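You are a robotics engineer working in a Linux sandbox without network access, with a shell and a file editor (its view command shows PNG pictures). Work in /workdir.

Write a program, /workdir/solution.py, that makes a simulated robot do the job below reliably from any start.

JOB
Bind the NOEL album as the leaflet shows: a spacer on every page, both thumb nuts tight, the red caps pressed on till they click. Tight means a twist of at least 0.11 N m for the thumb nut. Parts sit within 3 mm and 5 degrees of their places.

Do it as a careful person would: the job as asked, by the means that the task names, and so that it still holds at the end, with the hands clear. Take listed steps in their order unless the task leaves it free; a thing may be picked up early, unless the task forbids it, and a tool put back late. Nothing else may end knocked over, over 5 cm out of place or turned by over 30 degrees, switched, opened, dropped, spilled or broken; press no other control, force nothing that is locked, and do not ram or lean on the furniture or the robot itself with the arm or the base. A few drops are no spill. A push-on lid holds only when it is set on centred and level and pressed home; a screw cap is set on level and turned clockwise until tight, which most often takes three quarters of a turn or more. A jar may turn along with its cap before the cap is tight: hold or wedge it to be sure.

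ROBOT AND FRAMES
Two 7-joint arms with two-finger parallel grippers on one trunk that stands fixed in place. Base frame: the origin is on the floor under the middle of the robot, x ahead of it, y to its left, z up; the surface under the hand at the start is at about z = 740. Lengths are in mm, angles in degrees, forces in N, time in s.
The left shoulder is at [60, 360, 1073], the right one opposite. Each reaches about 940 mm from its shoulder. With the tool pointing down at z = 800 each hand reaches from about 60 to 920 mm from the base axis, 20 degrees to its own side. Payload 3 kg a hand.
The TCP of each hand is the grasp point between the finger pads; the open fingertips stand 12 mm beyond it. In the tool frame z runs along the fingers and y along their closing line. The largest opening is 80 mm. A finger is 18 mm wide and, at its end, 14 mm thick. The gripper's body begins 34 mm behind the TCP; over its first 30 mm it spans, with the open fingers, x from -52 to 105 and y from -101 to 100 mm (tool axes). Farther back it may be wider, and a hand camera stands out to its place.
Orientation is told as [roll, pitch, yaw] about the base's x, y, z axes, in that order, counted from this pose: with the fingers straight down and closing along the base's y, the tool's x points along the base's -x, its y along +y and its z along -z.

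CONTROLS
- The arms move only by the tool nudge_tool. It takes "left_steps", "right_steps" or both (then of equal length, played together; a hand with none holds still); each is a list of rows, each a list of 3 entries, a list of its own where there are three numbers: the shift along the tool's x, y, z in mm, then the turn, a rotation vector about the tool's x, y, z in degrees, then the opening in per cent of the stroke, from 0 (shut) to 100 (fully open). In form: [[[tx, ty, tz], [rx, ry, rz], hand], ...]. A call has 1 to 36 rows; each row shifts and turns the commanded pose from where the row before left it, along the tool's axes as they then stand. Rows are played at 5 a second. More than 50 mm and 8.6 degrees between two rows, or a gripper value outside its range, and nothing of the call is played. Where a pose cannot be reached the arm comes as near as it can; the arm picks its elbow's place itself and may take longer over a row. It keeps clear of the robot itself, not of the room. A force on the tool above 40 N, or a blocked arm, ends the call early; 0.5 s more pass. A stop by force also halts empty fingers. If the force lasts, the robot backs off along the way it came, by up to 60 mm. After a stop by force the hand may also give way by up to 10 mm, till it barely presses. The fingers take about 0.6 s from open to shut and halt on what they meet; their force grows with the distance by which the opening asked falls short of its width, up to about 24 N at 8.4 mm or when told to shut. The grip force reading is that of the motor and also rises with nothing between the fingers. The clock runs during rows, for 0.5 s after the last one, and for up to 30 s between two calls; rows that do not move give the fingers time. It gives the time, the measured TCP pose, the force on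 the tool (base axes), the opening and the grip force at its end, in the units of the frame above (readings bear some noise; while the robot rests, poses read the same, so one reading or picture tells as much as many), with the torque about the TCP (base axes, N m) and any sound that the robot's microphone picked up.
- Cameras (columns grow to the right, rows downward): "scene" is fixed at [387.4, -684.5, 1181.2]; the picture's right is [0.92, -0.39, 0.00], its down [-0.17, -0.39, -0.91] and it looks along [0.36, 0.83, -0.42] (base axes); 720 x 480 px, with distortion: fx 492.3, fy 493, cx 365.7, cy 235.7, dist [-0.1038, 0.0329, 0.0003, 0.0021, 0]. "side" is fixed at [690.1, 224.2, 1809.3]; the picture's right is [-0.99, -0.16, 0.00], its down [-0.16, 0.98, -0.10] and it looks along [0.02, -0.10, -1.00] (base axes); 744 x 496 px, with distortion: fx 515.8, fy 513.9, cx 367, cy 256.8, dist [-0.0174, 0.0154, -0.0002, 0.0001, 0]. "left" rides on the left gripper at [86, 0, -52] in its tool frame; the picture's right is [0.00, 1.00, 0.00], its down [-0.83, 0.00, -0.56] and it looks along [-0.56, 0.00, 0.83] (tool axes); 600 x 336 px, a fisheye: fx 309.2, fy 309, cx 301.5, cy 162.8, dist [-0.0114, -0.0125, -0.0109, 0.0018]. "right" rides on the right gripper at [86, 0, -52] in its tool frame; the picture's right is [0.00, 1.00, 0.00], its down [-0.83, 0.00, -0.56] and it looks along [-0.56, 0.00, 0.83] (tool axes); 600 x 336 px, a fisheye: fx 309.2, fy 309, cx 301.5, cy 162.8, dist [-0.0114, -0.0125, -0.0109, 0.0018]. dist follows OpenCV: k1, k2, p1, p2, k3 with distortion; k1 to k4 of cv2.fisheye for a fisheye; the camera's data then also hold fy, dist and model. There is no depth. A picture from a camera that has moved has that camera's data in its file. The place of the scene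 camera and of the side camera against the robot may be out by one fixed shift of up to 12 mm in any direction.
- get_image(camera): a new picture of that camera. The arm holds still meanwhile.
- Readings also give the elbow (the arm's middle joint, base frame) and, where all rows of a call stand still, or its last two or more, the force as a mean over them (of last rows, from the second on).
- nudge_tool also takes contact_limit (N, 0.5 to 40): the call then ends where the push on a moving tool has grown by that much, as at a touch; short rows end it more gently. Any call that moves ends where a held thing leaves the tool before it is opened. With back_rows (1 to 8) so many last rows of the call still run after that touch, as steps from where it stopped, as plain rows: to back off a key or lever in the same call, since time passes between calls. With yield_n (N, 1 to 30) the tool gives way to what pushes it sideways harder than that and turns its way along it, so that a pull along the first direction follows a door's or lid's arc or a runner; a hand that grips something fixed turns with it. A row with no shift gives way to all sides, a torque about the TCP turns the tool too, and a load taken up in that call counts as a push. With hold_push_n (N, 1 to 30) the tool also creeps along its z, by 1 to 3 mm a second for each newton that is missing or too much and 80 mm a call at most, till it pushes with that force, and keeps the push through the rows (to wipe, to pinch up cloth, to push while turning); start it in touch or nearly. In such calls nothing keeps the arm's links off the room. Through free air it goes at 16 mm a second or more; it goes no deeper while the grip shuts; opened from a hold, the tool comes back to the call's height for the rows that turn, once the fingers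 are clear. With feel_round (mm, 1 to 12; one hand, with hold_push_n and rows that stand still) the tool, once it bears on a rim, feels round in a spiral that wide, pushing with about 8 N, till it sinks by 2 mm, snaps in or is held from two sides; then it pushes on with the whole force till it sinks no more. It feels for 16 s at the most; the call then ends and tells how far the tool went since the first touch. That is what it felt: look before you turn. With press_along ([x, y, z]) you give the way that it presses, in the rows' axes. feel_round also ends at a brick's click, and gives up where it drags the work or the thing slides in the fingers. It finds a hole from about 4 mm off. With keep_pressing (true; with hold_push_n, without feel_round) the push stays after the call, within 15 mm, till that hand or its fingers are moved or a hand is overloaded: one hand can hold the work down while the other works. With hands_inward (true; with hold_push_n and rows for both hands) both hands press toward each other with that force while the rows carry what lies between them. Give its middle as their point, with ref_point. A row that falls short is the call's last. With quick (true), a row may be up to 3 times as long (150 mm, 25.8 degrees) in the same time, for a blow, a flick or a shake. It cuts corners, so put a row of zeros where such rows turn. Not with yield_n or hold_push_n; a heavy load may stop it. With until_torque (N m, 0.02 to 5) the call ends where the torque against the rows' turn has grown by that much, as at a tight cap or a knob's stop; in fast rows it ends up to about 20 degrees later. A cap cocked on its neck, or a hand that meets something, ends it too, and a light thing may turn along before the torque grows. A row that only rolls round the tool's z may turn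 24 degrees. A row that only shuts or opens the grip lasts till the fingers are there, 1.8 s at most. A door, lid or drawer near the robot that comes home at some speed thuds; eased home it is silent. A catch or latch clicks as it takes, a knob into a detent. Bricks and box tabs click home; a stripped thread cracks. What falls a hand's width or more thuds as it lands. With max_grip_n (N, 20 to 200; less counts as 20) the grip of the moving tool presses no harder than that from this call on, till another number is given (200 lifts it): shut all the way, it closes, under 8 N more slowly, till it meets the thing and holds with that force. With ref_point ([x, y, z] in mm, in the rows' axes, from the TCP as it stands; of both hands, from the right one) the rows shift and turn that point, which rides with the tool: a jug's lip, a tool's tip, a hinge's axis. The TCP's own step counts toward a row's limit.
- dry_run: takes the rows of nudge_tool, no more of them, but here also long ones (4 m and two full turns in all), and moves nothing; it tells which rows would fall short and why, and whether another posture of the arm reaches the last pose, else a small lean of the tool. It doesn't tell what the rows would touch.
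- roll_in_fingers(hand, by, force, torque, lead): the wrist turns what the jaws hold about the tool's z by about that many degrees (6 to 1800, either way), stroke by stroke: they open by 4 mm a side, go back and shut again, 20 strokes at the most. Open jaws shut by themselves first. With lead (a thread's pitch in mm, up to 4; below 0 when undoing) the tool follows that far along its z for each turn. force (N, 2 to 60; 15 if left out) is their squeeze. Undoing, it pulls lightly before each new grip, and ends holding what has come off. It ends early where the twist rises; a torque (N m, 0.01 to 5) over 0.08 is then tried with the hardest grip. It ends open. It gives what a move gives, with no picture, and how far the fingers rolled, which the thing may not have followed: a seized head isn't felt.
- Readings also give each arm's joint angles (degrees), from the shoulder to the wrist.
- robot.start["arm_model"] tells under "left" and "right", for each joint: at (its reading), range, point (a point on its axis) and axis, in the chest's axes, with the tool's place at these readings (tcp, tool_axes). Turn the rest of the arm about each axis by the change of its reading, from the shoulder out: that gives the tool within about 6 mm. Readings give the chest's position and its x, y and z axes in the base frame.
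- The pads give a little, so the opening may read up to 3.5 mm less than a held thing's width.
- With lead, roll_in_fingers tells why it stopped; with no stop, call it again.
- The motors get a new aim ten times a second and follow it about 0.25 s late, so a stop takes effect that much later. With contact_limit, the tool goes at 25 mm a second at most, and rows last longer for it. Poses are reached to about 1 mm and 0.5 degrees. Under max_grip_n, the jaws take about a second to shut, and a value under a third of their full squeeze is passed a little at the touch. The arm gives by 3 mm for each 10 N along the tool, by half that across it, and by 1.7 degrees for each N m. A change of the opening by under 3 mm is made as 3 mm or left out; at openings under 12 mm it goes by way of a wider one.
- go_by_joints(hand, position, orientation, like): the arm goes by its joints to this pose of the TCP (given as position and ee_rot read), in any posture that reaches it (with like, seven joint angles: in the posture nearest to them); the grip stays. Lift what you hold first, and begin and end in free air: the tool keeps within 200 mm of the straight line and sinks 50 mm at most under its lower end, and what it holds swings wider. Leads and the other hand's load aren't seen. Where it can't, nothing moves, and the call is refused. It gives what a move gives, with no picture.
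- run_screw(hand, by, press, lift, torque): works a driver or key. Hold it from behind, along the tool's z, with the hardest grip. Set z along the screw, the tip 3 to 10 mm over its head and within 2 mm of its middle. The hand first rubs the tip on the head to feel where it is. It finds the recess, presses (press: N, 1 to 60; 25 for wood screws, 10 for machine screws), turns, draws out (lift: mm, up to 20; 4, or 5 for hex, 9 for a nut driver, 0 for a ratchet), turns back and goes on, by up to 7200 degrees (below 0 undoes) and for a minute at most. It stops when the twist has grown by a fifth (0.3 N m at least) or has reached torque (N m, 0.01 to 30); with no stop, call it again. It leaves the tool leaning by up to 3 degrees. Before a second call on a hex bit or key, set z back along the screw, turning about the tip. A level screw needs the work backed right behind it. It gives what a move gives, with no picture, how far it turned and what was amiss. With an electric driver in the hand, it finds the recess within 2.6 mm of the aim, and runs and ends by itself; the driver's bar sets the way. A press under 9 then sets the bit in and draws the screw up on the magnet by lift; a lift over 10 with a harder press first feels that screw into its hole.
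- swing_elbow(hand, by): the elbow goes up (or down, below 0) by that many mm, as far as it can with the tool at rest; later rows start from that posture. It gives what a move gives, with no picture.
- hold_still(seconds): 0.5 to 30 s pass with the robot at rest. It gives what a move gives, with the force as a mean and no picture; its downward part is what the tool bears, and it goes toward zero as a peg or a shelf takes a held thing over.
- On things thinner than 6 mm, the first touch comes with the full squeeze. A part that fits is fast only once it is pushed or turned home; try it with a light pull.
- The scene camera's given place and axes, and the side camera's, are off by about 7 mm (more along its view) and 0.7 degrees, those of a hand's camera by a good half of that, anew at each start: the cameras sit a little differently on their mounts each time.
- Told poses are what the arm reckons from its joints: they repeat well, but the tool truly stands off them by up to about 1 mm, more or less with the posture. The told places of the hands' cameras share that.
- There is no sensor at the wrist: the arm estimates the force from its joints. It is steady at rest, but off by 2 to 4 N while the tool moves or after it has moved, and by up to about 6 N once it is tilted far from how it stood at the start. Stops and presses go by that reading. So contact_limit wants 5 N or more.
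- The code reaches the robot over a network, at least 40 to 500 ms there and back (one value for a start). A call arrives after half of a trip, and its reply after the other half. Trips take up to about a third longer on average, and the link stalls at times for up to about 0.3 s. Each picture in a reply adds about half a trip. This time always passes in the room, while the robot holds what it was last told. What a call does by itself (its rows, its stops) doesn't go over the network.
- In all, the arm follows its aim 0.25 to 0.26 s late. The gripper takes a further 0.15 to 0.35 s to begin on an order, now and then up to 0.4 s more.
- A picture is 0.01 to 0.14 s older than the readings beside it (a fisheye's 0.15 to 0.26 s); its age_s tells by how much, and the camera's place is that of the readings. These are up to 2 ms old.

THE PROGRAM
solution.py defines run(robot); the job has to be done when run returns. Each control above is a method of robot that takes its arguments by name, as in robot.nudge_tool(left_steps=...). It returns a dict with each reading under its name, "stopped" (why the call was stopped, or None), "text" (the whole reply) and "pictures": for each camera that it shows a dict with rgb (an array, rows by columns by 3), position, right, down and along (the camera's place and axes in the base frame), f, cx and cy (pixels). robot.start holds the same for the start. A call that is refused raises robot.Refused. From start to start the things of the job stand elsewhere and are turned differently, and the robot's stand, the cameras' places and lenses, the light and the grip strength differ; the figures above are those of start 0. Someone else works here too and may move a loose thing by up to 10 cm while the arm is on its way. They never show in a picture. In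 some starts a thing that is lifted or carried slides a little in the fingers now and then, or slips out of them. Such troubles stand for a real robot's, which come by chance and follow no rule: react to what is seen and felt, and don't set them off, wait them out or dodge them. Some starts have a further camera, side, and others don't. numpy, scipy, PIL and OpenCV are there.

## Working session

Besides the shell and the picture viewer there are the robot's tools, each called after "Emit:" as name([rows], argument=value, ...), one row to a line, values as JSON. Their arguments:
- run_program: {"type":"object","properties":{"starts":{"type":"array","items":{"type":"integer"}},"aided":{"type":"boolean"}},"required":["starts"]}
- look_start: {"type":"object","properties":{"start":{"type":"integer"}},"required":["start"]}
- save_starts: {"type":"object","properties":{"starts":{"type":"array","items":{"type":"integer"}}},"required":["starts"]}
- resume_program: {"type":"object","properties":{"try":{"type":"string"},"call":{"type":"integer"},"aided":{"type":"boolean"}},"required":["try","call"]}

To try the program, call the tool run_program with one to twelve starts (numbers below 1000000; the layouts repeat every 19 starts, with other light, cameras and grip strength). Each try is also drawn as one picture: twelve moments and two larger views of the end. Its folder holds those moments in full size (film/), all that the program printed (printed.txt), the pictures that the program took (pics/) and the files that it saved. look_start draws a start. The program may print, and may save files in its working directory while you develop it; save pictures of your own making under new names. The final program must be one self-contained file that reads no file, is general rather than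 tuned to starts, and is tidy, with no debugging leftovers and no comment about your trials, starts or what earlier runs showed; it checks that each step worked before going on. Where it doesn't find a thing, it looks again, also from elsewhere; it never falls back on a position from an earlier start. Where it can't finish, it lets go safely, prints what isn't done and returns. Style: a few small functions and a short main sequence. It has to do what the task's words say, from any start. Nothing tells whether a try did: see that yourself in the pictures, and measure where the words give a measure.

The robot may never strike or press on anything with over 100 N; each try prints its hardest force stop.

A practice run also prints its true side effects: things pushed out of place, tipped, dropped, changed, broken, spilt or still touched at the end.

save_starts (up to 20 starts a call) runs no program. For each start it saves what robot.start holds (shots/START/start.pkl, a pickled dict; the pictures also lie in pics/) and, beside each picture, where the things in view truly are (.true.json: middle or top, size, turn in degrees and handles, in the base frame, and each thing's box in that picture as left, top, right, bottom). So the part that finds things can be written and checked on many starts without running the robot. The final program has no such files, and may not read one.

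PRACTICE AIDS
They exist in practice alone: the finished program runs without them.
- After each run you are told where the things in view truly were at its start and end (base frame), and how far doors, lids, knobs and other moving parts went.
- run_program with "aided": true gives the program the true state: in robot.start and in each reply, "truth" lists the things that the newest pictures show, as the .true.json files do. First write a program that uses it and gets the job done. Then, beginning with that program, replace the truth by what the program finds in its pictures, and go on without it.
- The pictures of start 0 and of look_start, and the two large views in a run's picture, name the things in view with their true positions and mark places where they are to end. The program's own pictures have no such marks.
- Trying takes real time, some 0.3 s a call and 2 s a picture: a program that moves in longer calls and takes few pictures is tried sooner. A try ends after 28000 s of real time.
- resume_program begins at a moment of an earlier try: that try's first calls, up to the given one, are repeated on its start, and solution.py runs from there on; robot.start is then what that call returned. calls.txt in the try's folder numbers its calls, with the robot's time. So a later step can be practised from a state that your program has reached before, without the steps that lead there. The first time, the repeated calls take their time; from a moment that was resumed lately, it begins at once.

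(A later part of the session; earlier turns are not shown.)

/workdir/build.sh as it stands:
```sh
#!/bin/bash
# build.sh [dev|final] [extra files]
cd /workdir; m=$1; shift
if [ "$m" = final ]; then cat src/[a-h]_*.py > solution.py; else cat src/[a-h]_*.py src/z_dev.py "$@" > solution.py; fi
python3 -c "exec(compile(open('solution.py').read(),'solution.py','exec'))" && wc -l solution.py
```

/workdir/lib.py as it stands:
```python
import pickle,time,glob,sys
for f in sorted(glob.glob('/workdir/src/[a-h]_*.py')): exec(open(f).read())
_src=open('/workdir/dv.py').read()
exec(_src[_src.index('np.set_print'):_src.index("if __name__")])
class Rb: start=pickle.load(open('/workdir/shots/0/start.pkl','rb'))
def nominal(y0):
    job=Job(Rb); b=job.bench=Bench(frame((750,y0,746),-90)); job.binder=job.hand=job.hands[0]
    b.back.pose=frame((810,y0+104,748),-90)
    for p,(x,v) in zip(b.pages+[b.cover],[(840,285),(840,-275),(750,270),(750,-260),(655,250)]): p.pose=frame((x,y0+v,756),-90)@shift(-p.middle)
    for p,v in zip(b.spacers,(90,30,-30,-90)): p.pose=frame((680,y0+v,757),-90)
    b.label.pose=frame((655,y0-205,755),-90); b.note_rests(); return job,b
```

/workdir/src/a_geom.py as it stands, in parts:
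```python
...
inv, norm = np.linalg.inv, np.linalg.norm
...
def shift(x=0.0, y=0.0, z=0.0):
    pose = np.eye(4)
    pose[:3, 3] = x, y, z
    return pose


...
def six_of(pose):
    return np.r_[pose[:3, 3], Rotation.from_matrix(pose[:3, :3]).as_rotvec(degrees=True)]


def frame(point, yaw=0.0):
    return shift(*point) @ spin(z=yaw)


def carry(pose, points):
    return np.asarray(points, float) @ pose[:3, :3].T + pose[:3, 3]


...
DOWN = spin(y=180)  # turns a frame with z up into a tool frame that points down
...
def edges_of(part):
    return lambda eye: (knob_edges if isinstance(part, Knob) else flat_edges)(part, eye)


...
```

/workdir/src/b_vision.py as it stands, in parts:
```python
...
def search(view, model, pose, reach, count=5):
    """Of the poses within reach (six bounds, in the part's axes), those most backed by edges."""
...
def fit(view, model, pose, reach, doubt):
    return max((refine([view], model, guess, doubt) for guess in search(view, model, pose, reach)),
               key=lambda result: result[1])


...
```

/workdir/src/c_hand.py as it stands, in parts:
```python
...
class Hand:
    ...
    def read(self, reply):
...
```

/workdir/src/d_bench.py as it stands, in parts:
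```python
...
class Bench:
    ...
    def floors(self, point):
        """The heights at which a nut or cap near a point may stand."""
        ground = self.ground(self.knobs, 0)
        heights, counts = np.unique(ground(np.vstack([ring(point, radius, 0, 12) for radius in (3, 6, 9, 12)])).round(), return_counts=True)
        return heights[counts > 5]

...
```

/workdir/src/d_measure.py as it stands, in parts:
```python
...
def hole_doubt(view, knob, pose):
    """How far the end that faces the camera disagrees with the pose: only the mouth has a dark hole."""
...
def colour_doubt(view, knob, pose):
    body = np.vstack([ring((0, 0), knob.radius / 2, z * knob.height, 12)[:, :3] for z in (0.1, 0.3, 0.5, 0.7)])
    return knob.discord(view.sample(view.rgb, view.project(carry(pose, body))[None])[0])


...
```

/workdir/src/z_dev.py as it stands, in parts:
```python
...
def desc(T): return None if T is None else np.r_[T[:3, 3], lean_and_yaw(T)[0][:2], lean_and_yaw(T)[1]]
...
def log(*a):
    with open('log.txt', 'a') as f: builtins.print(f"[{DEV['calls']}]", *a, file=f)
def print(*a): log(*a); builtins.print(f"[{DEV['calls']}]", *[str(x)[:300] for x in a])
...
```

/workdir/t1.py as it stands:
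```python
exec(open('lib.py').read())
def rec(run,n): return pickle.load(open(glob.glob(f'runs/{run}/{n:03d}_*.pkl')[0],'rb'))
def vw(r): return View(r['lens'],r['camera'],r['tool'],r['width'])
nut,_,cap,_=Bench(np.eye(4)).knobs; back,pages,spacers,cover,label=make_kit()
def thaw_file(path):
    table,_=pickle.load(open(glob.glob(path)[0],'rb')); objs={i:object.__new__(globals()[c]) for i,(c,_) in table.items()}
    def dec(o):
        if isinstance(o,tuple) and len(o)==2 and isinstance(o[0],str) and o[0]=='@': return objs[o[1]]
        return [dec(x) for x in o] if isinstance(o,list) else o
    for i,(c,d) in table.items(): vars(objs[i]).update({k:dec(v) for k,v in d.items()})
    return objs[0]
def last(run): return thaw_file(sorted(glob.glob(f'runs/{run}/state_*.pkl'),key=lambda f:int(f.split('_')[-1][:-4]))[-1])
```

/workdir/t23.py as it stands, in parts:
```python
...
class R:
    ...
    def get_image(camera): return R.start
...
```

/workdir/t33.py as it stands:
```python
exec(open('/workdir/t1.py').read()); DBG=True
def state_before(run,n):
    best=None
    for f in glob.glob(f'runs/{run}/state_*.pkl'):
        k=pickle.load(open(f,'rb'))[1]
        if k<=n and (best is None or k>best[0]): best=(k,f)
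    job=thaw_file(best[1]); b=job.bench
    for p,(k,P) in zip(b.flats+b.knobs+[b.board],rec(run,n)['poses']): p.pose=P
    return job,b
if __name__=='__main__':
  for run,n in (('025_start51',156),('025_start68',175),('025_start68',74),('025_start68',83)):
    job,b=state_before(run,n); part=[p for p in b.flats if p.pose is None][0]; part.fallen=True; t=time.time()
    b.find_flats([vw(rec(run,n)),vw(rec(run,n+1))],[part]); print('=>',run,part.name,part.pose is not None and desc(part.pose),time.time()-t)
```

```bash
cd /workdir; cat > t48.py <<'E'
exec(open('/workdir/t1.py').read())
run='029_start90'; ims=[]
for n in (75,76,77,78):
    r=rec(run,n); P=dict(r['poses']); L=r['tool']@r['held'] if r['held'] is not None else None
    print(n, desc(r['tool']@DOWN), r['width'], 'in cover', six_of(inv(P['front cover'])@L), carry(inv(r['held']),[0,0,12]), desc(P['front cover']), desc(L))
    ims.append(r['lens']['rgb'])
job=last(run); print(job.binder.rise, job.binder.bias)
cv2.imwrite('v/a.png',np.vstack([np.hstack(ims[i:i+2]) for i in (0,2)])[...,::-1])
E
python3 t48.py; grep -B3 -A3 "slid in the fingers" runs/02*/log.txt | grep -B1 "slid in" | cut -c1-140 | grep -v "^--"
```

```text
75 [772.22 -67.33 791.47   0.03 -16.3    0.1 ] 44.7 in cover [255.65 -75.1   -6.55  13.5  -11.97  90.72] [45.99  0.01 -4.58] [809.95 186.65 778.09   0.     0.   -91.06] [730.14 -67.57 771.54   0.87 -16.18   0.33]
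76 [769.62 -67.52 761.38   0.2  -16.3    0.03] 15.8 in cover [255.46 -32.16 -31.98   0.01  -0.    91.06] [-0.09  0.69  3.75] [809.95 186.65 778.09   0.     0.   -91.06] [773.07 -68.17 746.11   0.    -0.01  -0.  ]
77 [790.17 204.69 811.68  16.3   -0.12  88.54] 15.8 in cover [-21.38 -19.78  18.32   0.02   0.16 179.59] [-0.34  0.37  3.75] [809.95 186.65 778.09   0.     0.   -91.06] [790.57 208.39 796.41   0.01   0.1   88.53]
78 [788.38 184.94 802.25  16.4   -0.13  88.54] 15.8 in cover [ -1.85 -20.81   8.89   0.18   0.16 179.89] [-0.33  0.31  3.75] [809.47 186.32 778.09   0.     0.   -91.36] [788.71 188.66 786.98   0.12   0.1   88.53]
1.5072193175050188 [-1.22 -0.66 -0.46]
runs/021_start22/log.txt-[253]   #77 measure_held [ 0.07  0.07 -0.   -0.    0.    0.  ] 0.74
runs/021_start22/log.txt:[253] Mishap: the thumb nut slid in the fingers
runs/021_start31/log.txt-[655]   #158 measure_held [ 0.01 -0.11 -0.    0.    0.    0.  ] 0.66
runs/021_start31/log.txt:[655] Mishap: the cap slid in the fingers
runs/026_start77/log.txt-[423]   #118 measure_held [ 0.12 -0.03 -0.    0.   -0.   -0.  ] 0.8
runs/026_start77/log.txt:[423] Mishap: the thumb nut slid in the fingers
runs/026_start84/log.txt-[557]   #141 measure_held [ 0.19 -0.02 -0.    0.    0.    0.  ] 0.55
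runs/026_start84/log.txt:[557] Mishap: the cap slid in the fingers
runs/029_start76/log.txt-[305]   #91 measure_held [-0.06 -0.06 -0.    0.    0.    0.  ] 0.71
runs/029_start76/log.txt:[305] Mishap: the thumb nut slid in the fingers
runs/029_start88/log.txt-[624]   #163 measure_held [-0.3   0.14 -0.    0.    0.    0.  ] 0.51
runs/029_start88/log.txt:[624] Mishap: the cap slid in the fingers
runs/029_start90/log.txt-[266]   #78 measure_held [-2.4  -0.18  0.   -0.   -0.01 -0.  ] 0.68
runs/029_start90/log.txt:[266] Mishap: the thumb nut slid in the fingers
```

View /workdir/v/a.png

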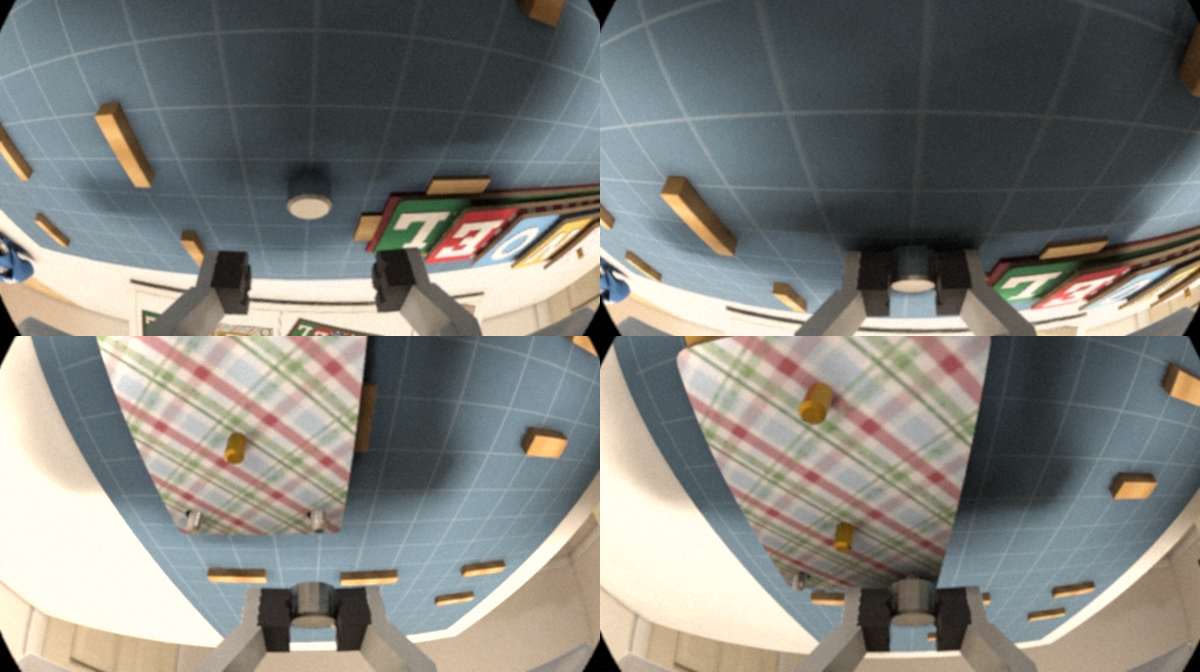

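```bash
cd /workdir; cat > src/x8.py <<'E'
def experiment(robot):
    def show(tag):
        r = robot.get_image(camera='side' if 'side' in robot.start.get('pictures', {}) else 'scene')
        r2 = robot.hold_still(seconds=0.5)
        builtins.print(tag, r2['right_position'], r2['right_force'], r2['right_width'], r2['right_grasp_force'], [(x['centre'], x['tilt'], x['foot_top_z']) for x in r['truth'] + r2.get('truth', []) if x['size'][0] == 196][:1])
    show('start')
    r = robot.nudge_tool(right_steps=[[[0, 0, -4.4], [0, 0, 0], 0]] * 5 + [[[0, 0, 0], [0, 0, 0], 0]] * 2, contact_limit=15)
    show('lifted')
    robot.hold_still(seconds=3)
    show('waited')
    r = robot.nudge_tool(right_steps=[[[0, 0, -20], [0, 0, 0], 0]] * 3 + [[[0, 0, 0], [0, 0, 0], 0]] * 2)
    show('high')
    r = robot.nudge_tool(right_steps=[[[-30, -20, 0], [0, 0, 0], 0]] * 6 + [[[0, 0, 0], [0, 0, 0], 0]] * 2)
    show('moved')
    robot.get_image(camera='right')
E
./build.sh dev src/x8.py
```

```text
1940 solution.py
```

Emit:
resume_program(try="029_start94", call=88, aided=true)

```text
start 94: the program ran to its end; ended at 168 s after 2 calls; force stops 0; side effects: alb page e is still touched; picture: runs/031_start94/film.png
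truly, at the start (base frame, mm): album page middle [840.0, 420.0, 756.0], turned -90.0 degrees; spacer strip middle [680.0, 225.0, 755.0], turned -90.0 degrees; album page middle [840.0, -140.0, 756.0], turned -90.0 degrees; spacer strip middle [680.0, 165.0, 755.0], turned -90.0 degrees; album page middle [750.0, 405.0, 756.0], turned -90.0 degrees; spacer strip middle [680.0, 105.0, 755.0], turned -90.0 degrees; album page middle [750.0, -125.0, 756.0], turned -90.0 degrees; spacer strip middle [680.0, 45.0, 755.0], turned -90.0 degrees; plaid front cover middle [655.0, 385.0, 758.0], turned -90.0 degrees; label plate middle [655.0, -70.0, 754.0], turned -90.0 degrees; thumb nut middle [699.0, -246.0, 752.0], turned -110.0 degrees; brad cap middle [668.0, -312.0, 744.0], turned 156.0 degrees; thumb nut middle [583.0, -290.0, 746.0], turned -68.0 degrees; brad cap middle [660.0, -238.0, 750.0], turned 28.0 degrees; project board middle [750.0, 135.0, 746.0], turned -90.0 degrees; album back cover middle [810.0, 135.0, 765.0], turned -90.0 degrees
truly, at the end (base frame, mm): album page middle [811.0, 136.0, 752.0], turned -90.0 degrees; spacer strip middle [810.0, 237.0, 753.0], turned -90.0 degrees; album page middle [840.0, -140.0, 756.0], turned -90.0 degrees; spacer strip middle [680.0, 165.0, 755.0], turned -90.0 degrees; album page middle [750.0, 405.0, 756.0], turned -90.0 degrees; spacer strip middle [680.0, 105.0, 755.0], turned -90.0 degrees; album page middle [750.0, -125.0, 756.0], turned -90.0 degrees; spacer strip middle [680.0, 45.0, 755.0], turned -90.0 degrees; plaid front cover middle [655.0, 385.0, 758.0], turned -90.0 degrees; label plate middle [655.0, -70.0, 754.0], turned -90.0 degrees; thumb nut middle [699.0, -246.0, 752.0], turned -110.0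 degrees; brad cap middle [668.0, -312.0, 744.0], turned 156.0 degrees; thumb nut middle [583.0, -290.0, 746.0], turned -68.0 degrees; brad cap middle [660.0, -238.0, 750.0], turned 28.0 degrees; tea towel middle [922.0, -445.0, 761.0], its own corners [[1002.0, -554.0, 748.0], [925.0, -531.0, 748.0], [803.0, -364.0, 741.0], [987.0, -478.0, 773.0]], 20% lying open; leaflet middle [1083.0, 19.0, 873.0], turned -103.0 degrees
2['right_force'], r2['right_width'], r2['right_grasp_force'], [(x['centre'], x['tilt'], x['foot_top_z']) for x in r['truth'] + r2.get('truth', []) if x['size'][0] == 196][:1])
                                                                                                                                                                                                     ~^^^^^^^^
KeyError: 'size'
```

```bash
cd /workdir; sed -i "s/x\['size'\]\[0\] == 196/x.get('size', [0])[0] == 196/" src/x8.py; ./build.sh dev src/x8.py
```

```text
1940 solution.py
```

Emit:
resume_program(try="029_start94", call=88, aided=true)

```text
start 94: the program ran to its end; ended at 183 s after 15 calls; force stops 0; side effects: none; picture: runs/032_start94/film.png
truly, at the start (base frame, mm): album page middle [840.0, 420.0, 756.0], turned -90.0 degrees; spacer strip middle [680.0, 225.0, 755.0], turned -90.0 degrees; album page middle [840.0, -140.0, 756.0], turned -90.0 degrees; spacer strip middle [680.0, 165.0, 755.0], turned -90.0 degrees; album page middle [750.0, 405.0, 756.0], turned -90.0 degrees; spacer strip middle [680.0, 105.0, 755.0], turned -90.0 degrees; album page middle [750.0, -125.0, 756.0], turned -90.0 degrees; spacer strip middle [680.0, 45.0, 755.0], turned -90.0 degrees; plaid front cover middle [655.0, 385.0, 758.0], turned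 -90.0 degrees; label plate middle [655.0, -70.0, 754.0], turned -90.0 degrees; thumb nut middle [699.0, -246.0, 752.0], turned -110.0 degrees; brad cap middle [668.0, -312.0, 744.0], turned 156.0 degrees; thumb nut middle [583.0, -290.0, 746.0], turned -68.0 degrees; brad cap middle [660.0, -238.0, 750.0], turned 28.0 degrees; project board middle [750.0, 135.0, 746.0], turned -90.0 degrees; album back cover middle [810.0, 135.0, 765.0], turned -90.0 degrees
truly, at the end (base frame, mm): album page middle [811.0, 136.0, 752.0], turned -90.0 degrees; spacer strip middle [810.0, 237.0, 753.0], turned -90.0 degrees; album page middle [840.0, -140.0, 756.0], turned -90.0 degrees; spacer strip middle [680.0, 165.0, 755.0], turned -90.0 degrees; album page middle [750.0, 405.0, 756.0], turned -90.0 degrees; spacer strip middle [680.0, 105.0, 755.0], turned -90.0 degrees; album page middle [750.0, -125.0, 756.0], turned -90.0 degrees; spacer strip middle [680.0, 45.0, 755.0], turned -90.0 degrees; plaid front cover middle [655.0, 385.0, 758.0], turned -90.0 degrees; label plate middle [655.0, -70.0, 754.0], turned -90.0 degrees; thumb nut middle [699.0, -246.0, 752.0], turned -110.0 degrees; brad cap middle [668.0, -312.0, 744.0], turned 156.0 degrees; thumb nut middle [583.0, -290.0, 746.0], turned -68.0 degrees; brad cap middle [660.0, -238.0, 750.0], turned 28.0 degrees; tea towel middle [922.0, -445.0, 761.0], its own corners [[1002.0, -554.0, 748.0], [925.0, -531.0, 748.0], [803.0, -364.0, 741.0], [987.0, -478.0, 773.0]], 20% lying open; leaflet middle [1083.0, 19.0, 873.0], turned -103.0 degrees
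start [839.9, -216.4, 761.9] [-0.9, -0.6, 1.8] 58.8 41.3 [([840.0, -140.0, 756.0], 0, [753.0, 759.0])]
lifted [840.5, -216.1, 782.3] [-0.4, -1.1, -1.7] 0.0 28.4 [([840.0, -140.0, 756.0], 0, [753.0, 759.0])]
waited [840.5, -216.1, 782.4] [-0.4, -1.1, -1.8] 0.0 29.0 [([840.0, -140.0, 756.0], 0, [753.0, 759.0])]
high [840.9, -216.9, 842.7] [-0.3, 0.6, -1.7] 0.0 28.7 [([840.0, -140.0, 756.0], 0, [753.0, 759.0])]
moved [851.1, -199.8, 842.8] [-0.2, -1.2, 0.3] 0.0 28.8 [([840.0, -140.0, 756.0], 0, [753.0, 759.0])]
```

```bash
cd /workdir; cat > src/x8.py <<'E'
def experiment(robot):
    def show(tag):
        r = robot.get_image(camera='scene')
        r2 = robot.hold_still(seconds=0.5)
        builtins.print(str(tag)[:70], r2['right_position'], r2['right_force'], r2['right_width'], r2['right_grasp_force'], [(x['centre'], x['tilt'], x['foot_top_z']) for x in r['truth'] + r2.get('truth', []) if x.get('size', [0])[0] == 196][:1])
    for i in range(7):
        r = robot.nudge_tool(right_steps=[[[0, 0, -3 - i], [0, 0, 0], 0]] + [[[0, 0, 0], [0, 0, 0], 0]] * 2)
        show(r['stopped'])
    r = robot.nudge_tool(right_steps=[[[0, 30, 0], [0, 0, 0], 0]] * 3 + [[[0, 0, 0], [0, 0, 0], 0]] * 2)
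    show('moved')
E
./build.sh dev src/x8.py
```

```text
1935 solution.py
```

Emit:
resume_program(try="029_start94", call=88, aided=true)

```text
start 94: the program ran to its end; ended at 190 s after 24 calls; force stops 0; side effects: alb page e is still touched; picture: runs/033_start94/film.png
truly, at the start (base frame, mm): album page middle [840.0, 420.0, 756.0], turned -90.0 degrees; spacer strip middle [680.0, 225.0, 755.0], turned -90.0 degrees; album page middle [840.0, -140.0, 756.0], turned -90.0 degrees; spacer strip middle [680.0, 165.0, 755.0], turned -90.0 degrees; album page middle [750.0, 405.0, 756.0], turned -90.0 degrees; spacer strip middle [680.0, 105.0, 755.0], turned -90.0 degrees; album page middle [750.0, -125.0, 756.0], turned -90.0 degrees; spacer strip middle [680.0, 45.0, 755.0], turned -90.0 degrees; plaid front cover middle [655.0, 385.0, 758.0], turned -90.0 degrees; label plate middle [655.0, -70.0, 754.0], turned -90.0 degrees; thumb nut middle [699.0, -246.0, 752.0], turned -110.0 degrees; brad cap middle [668.0, -312.0, 744.0], turned 156.0 degrees; thumb nut middle [583.0, -290.0, 746.0], turned -68.0 degrees; brad cap middle [660.0, -238.0, 750.0], turned 28.0 degrees; project board middle [750.0, 135.0, 746.0], turned -90.0 degrees; album back cover middle [810.0, 135.0, 765.0], turned -90.0 degrees
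truly, at the end (base frame, mm): album page middle [811.0, 136.0, 752.0], turned -90.0 degrees; spacer strip middle [810.0, 237.0, 753.0], turned -90.0 degrees; album page middle [750.0, -141.0, 799.0], turned -90.0 degrees; spacer strip middle [680.0, 165.0, 755.0], turned -90.0 degrees; album page middle [750.0, 405.0, 756.0], turned -90.0 degrees; spacer strip middle [680.0, 105.0, 755.0], turned -90.0 degrees; album page middle [750.0, -125.0, 756.0], turned -90.0 degrees; spacer strip middle [680.0, 45.0, 755.0], turned -90.0 degrees; plaid front cover middle [655.0, 385.0, 758.0], turned -90.0 degrees; label plate middle [655.0, -70.0, 754.0], turned -90.0 degrees; thumb nut middle [699.0, -246.0, 752.0], turned -110.0 degrees; brad cap middle [668.0, -312.0, 744.0], turned 156.0 degrees; thumb nut middle [583.0, -290.0, 746.0], turned -68.0 degrees; brad cap middle [660.0, -238.0, 750.0], turned 28.0 degrees; tea towel middle [922.0, -445.0, 761.0], its own corners [[1002.0, -554.0, 748.0], [925.0, -531.0, 748.0], [803.0, -364.0, 741.0], [987.0, -478.0, 773.0]], 20% lying open; project board middle [750.0, 135.0, 746.0], turned -90.0 degrees
None [840.0, -216.3, 764.7] [-1.2, -0.7, -1.7] 58.8 40.6 [([840.0, -140.0, 759.0], 0, [756.0, 762.0])]
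None [840.2, -216.4, 768.9] [-0.4, -0.1, -1.7] 58.8 40.5 [([840.0, -140.0, 763.0], 0, [760.0, 767.0])]
None [840.2, -216.2, 774.0] [-1.1, -0.4, -1.3] 58.8 40.7 [([840.0, -140.0, 768.0], 0, [765.0, 772.0])]
None [840.7, -216.4, 780.1] [-0.6, -0.1, -1.1] 58.8 40.8 [([841.0, -140.0, 774.0], 0, [771.0, 778.0])]
None [840.2, -216.4, 787.3] [-0.7, -1.4, 0.1] 58.8 41.2 [([840.0, -140.0, 782.0], 0, [778.0, 785.0])]
None [840.0, -216.5, 795.3] [-1.0, -1.5, -1.0] 58.8 40.5 [([840.0, -140.0, 790.0], 0, [787.0, 793.0])]
None [840.0, -217.3, 803.9] [0.7, -0.9, -0.8] 58.8 41.1 [([840.0, -141.0, 798.0], 0, [795.0, 802.0])]
moved [749.8, -217.1, 804.3] [1.8, 0.0, -1.3] 58.8 41.3 [([750.0, -141.0, 799.0], 0, [795.0, 802.0])]
```

```bash
cd /workdir; cat > t50.py <<'E'
exec(open('/workdir/t33.py').read().split("if __name__")[0])
import re
for key in ('follow_album','follow_board \[[^\]]*\] 0','trace'):
    v=[]
    for f in glob.glob('runs/02[0-9]_start*/log.txt'):
        for l in open(f):
            if re.search('#\d+ '+key,l): v.append((float(l.split()[-1]),f.split('/')[1],l.split()[1]))
    v.sort(); print(key,len(v),np.percentile([x[0] for x in v],[1,5,25,50]),v[:14])
run='029_start94'
job,b=state_before(run,61)
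for p in b.flats+[b.board]: print(p.name,p.pose is not None and desc(p.pose), p in b.bound)
for p in b.rests[4:]: print(p.name,desc(p.pose)[:2],end=';')
cv2.imwrite('v/a.png',np.vstack([np.hstack([rec(run,n)['lens']['rgb'] for n in ns]) for ns in ((57,58),(59,60))])[...,::-1])
E
python3 t50.py 2>&1 | grep -v Warn; awk -F'[][]' '$2>=166 && $2<=192' runs/029_start94/log.txt | cut -c1-130 | tail -22
```

```text
  for key in ('follow_album','follow_board \[[^\]]*\] 0','trace'):
  if re.search('#\d+ '+key,l): v.append((float(l.split()[-1]),f.split('/')[1],l.split()[1]))
follow_album 532 [0.27 0.58 0.68 0.73] [(0.2, '022_start49', '#47'), (0.2, '022_start49', '#64'), (0.22, '022_start49', '#59'), (0.26, '022_start49', '#47'), (0.27, '022_start49', '#59'), (0.27, '029_start94', '#103'), (0.27, '029_start94', '#103'), (0.28, '029_start94', '#113'), (0.28, '029_start94', '#98'), (0.28, '029_start94', '#98'), (0.29, '022_start49', '#64'), (0.29, '029_start94', '#108'), (0.29, '029_start94', '#108'), (0.29, '029_start94', '#113')]
follow_board \[[^\]]*\] 0 333 [0.68 0.87 0.92 0.94] [(0.59, '022_start39', '#98'), (0.6, '022_start39', '#104'), (0.63, '022_start39', '#65'), (0.63, '022_start39', '#67'), (0.78, '022_start39', '#59'), (0.78, '022_start39', '#85'), (0.78, '022_start39', '#90'), (0.79, '022_start39', '#31'), (0.8, '022_start39', '#24'), (0.8, '022_start39', '#75'), (0.8, '022_start39', '#87'), (0.81, '026_start79', '#130'), (0.82, '021_start22', '#151'), (0.85, '029_start94', '#42')]
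trace 1332 [0.13 0.51 0.7  0.73] [(0.05, '020_start27', '#143'), (0.07, '020_start27', '#143'), (0.07, '020_start27', '#148'), (0.08, '020_start27', '#148'), (0.09, '020_start29', '#86'), (0.1, '020_start29', '#88'), (0.1, '020_start29', '#92'), (0.11, '020_start29', '#102'), (0.11, '020_start29', '#104'), (0.11, '020_start29', '#90'), (0.11, '020_start29', '#94'), (0.12, '020_start29', '#96'), (0.12, '020_start29', '#98'), (0.13, '020_start29', '#100')]
back cover [801.01 237.64 748.61   0.     0.   -89.9 ] True
page L [801.01 237.64 751.61   0.     0.   -89.9 ] True
page E [801.01 237.64 758.11   0.     0.   -89.9 ] True
page O [741.34 507.67 756.79   0.     0.   -90.7 ] False
page N [737.82 -39.99 758.03   0.     0.   -90.8 ] False
front cover [645.87 456.61 757.5    0.     0.   -90.91] False
spacer [668.33  76.99 758.1    0.     0.    89.15] False
spacer [668.69 137.3  757.23   0.     0.    89.34] False
spacer False False
spacer [801.01 237.64 755.11   0.     0.   -89.9 ] True
label [642.25 -37.63 755.84   0.     0.    89.68] False
board [738.02 166.85 746.     0.     0.   -90.53] False
rest [830.59 519.96];rest [829.13 375.87];rest [825.44 -50.47];rest [ 824.01 -174.33];rest [740.86 485.94];rest [739.54 382.3 ];rest [737.14 -55.83];rest [ 735.94 -139.25];rest [645.48 446.7 ];rest [644.45 383.51];rest [667.93  76.97];rest [668.32 137.28];rest [666.74 197.71];rest [667.63 258.29];rest [641.8  -37.64];
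[174]   located spacer [657.39 155.67 751.04  -0.14   0.42  90.54] near [667.09 197.73 756.59]
[174] drag spacer left 
[174] Mishap: there is no way to take the spacer
[174] recover left 
[178]   #61 follow_board [ 0.05 -0.36 -0.39  0.01 -0.01 -0.03] 0.93
[178]   follow_board [737.66 166.8  746.     0.     0.   -90.55]
[178] stack spacer left t=333.8 real=395
[190]   #66 measure_flat [-0.88  1.44 -2.83  0.26 -0.   -0.62] 0.92
[190]   #66 measure_flat [-1.21  0.73  2.6   7.89  0.7  -0.34] 0.91
[190]   #66 measure_flat [-0.92  1.39  3.08  0.61  0.12 -0.81] 0.92
[190]   #66 measure_flat [-0.71  2.08  3.28 -6.85 -0.28 -1.06] 0.92
[190]   #66 measure_flat [ 0.46  1.48  0.41  1.25 -2.44  2.36] 0.7
[190]   #66 measure_flat [-0.67  1.65 -2.39  1.03 -0.32 -1.01] 0.93
[190]   #66 measure_flat [-0.4   1.66 -2.05 -6.33 -0.87 -1.29] 0.92
[190]   #66 measure_flat [ 0.9   2.57 -4.55  2.02 -3.2   2.  ] 0.71
[190]   #66 measure_flat [ 1.44  2.48 -3.74 -4.08 -4.27  1.27] 0.69
[190]   #66 measure_flat [-0.08  1.24 -7.4  -5.79 -1.43 -1.53] 0.91
[190]   #66 measure_flat [ 1.58  1.58 -2.94  2.27 -0.73  0.07] 0.6
[190]   located spacer [658.56 154.99 750.16  -1.45  -0.73  91.06] near None
[190] drag spacer left 
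[190] Mishap: there is no way to take the spacer
[190] recover left 
```

View /workdir/v/a.png

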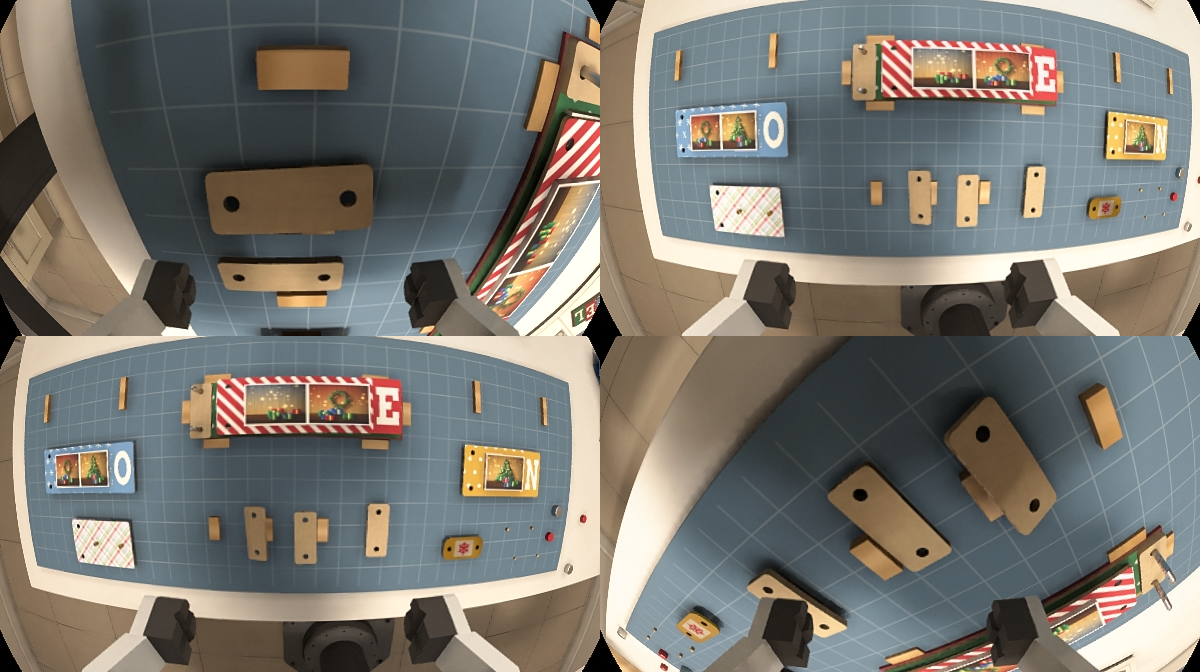

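```bash
cd /workdir; grep -H "follow_album" runs/02[0-9]_start*/log.txt | awk '{print $NF, $1, $2}' | sort -n | awk '$1>0.29 && $1<0.6' | sed 's#runs/##; s#/log.txt##' | tr '\n' ';'; echo; grep -H "#[0-9]* trace" runs/02[1-9]_start*/log.txt | awk '{print $NF, $1, $2}' | sort -n | awk '$1<0.47' | sed 's#runs/##; s#/log.txt##' | tr '\n' ';'; cat > t51.py <<'E'
exec(open('/workdir/t33.py').read().split("if __name__")[0])
run='029_start76'
for n in (164,165,167,170):
    job,b=state_before(run,n); b.bound=b.flats+b.nuts+b.caps[:1]; k=b.caps[1]; v=vw(rec(run,n)); seat=b.cover.pose@frame((74,0,2))
    for reach,doubt in (((1.5,1.5,3,0,0,0),(1.5,1.5,2,.1,.1,.1)),((6,6,0,0,0,0),(5,5,.5,.1,.1,.1))):
        p,a=fit(v,edges_of(k),seat@shift(z=2.5),reach,doubt); print(n,six_of(inv(seat)@p)[:3],round(a,2),round(colour_doubt(v,k,p),2),round(hole_doubt(v,k,p),2),end=' | ')
    print(b.floors(p[:3,3]))
E
python3 t51.py
```

```text
0.3 029_start94:[108] #40;0.3 029_start94:[108] #40;0.3 029_start94:[264] #93;0.31 029_start94:[154] #54;0.36 029_start94:[154] #54;0.53 021_start29:[105] #37;0.56 026_start79:[55] #26;0.56 029_start76:[55] #26;0.56 029_start78:[108] #39;0.57 021_start22:[101] #38;0.57 026_start86:[115] #40;0.58 020_start22:[118] #42;0.58 026_start86:[61] #27;0.58 029_start90:[55] #26;0.59 020_start22:[70] #29;0.59 020_start33:[102] #37;0.59 020_start34:[53] #24;0.59 022_start39:[159] #53;0.59 022_start52:[155] #52;
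0.43 026_start81:[740] #178;0.45 025_start71:[652] #166;164 [ 1.75 -1.16 -0.63] 0.36 0.0 0.0 | 164 [-3.82 11.08  2.53] 0.43 0.77 0.0 | [778. 780.]
165 [ 1.4  -2.77 -1.1 ] 0.34 0.0 0.0 | 165 [-1.04 -6.42  2.56] 0.39 0.0 0.0 | [778. 780. 785.]
167 [ 1.81 -2.04 -0.86] 0.35 0.0 0.0 | 167 [-3.13 -7.36  2.5 ] 0.35 0.0 0.0 | [778. 780.]
170 [ 1.66 -1.7  -1.7 ] 0.49 0.0 0.0 | 170 [-0.9  -5.38  2.51] 0.49 0.0 0.0 | [780. 785.]
```

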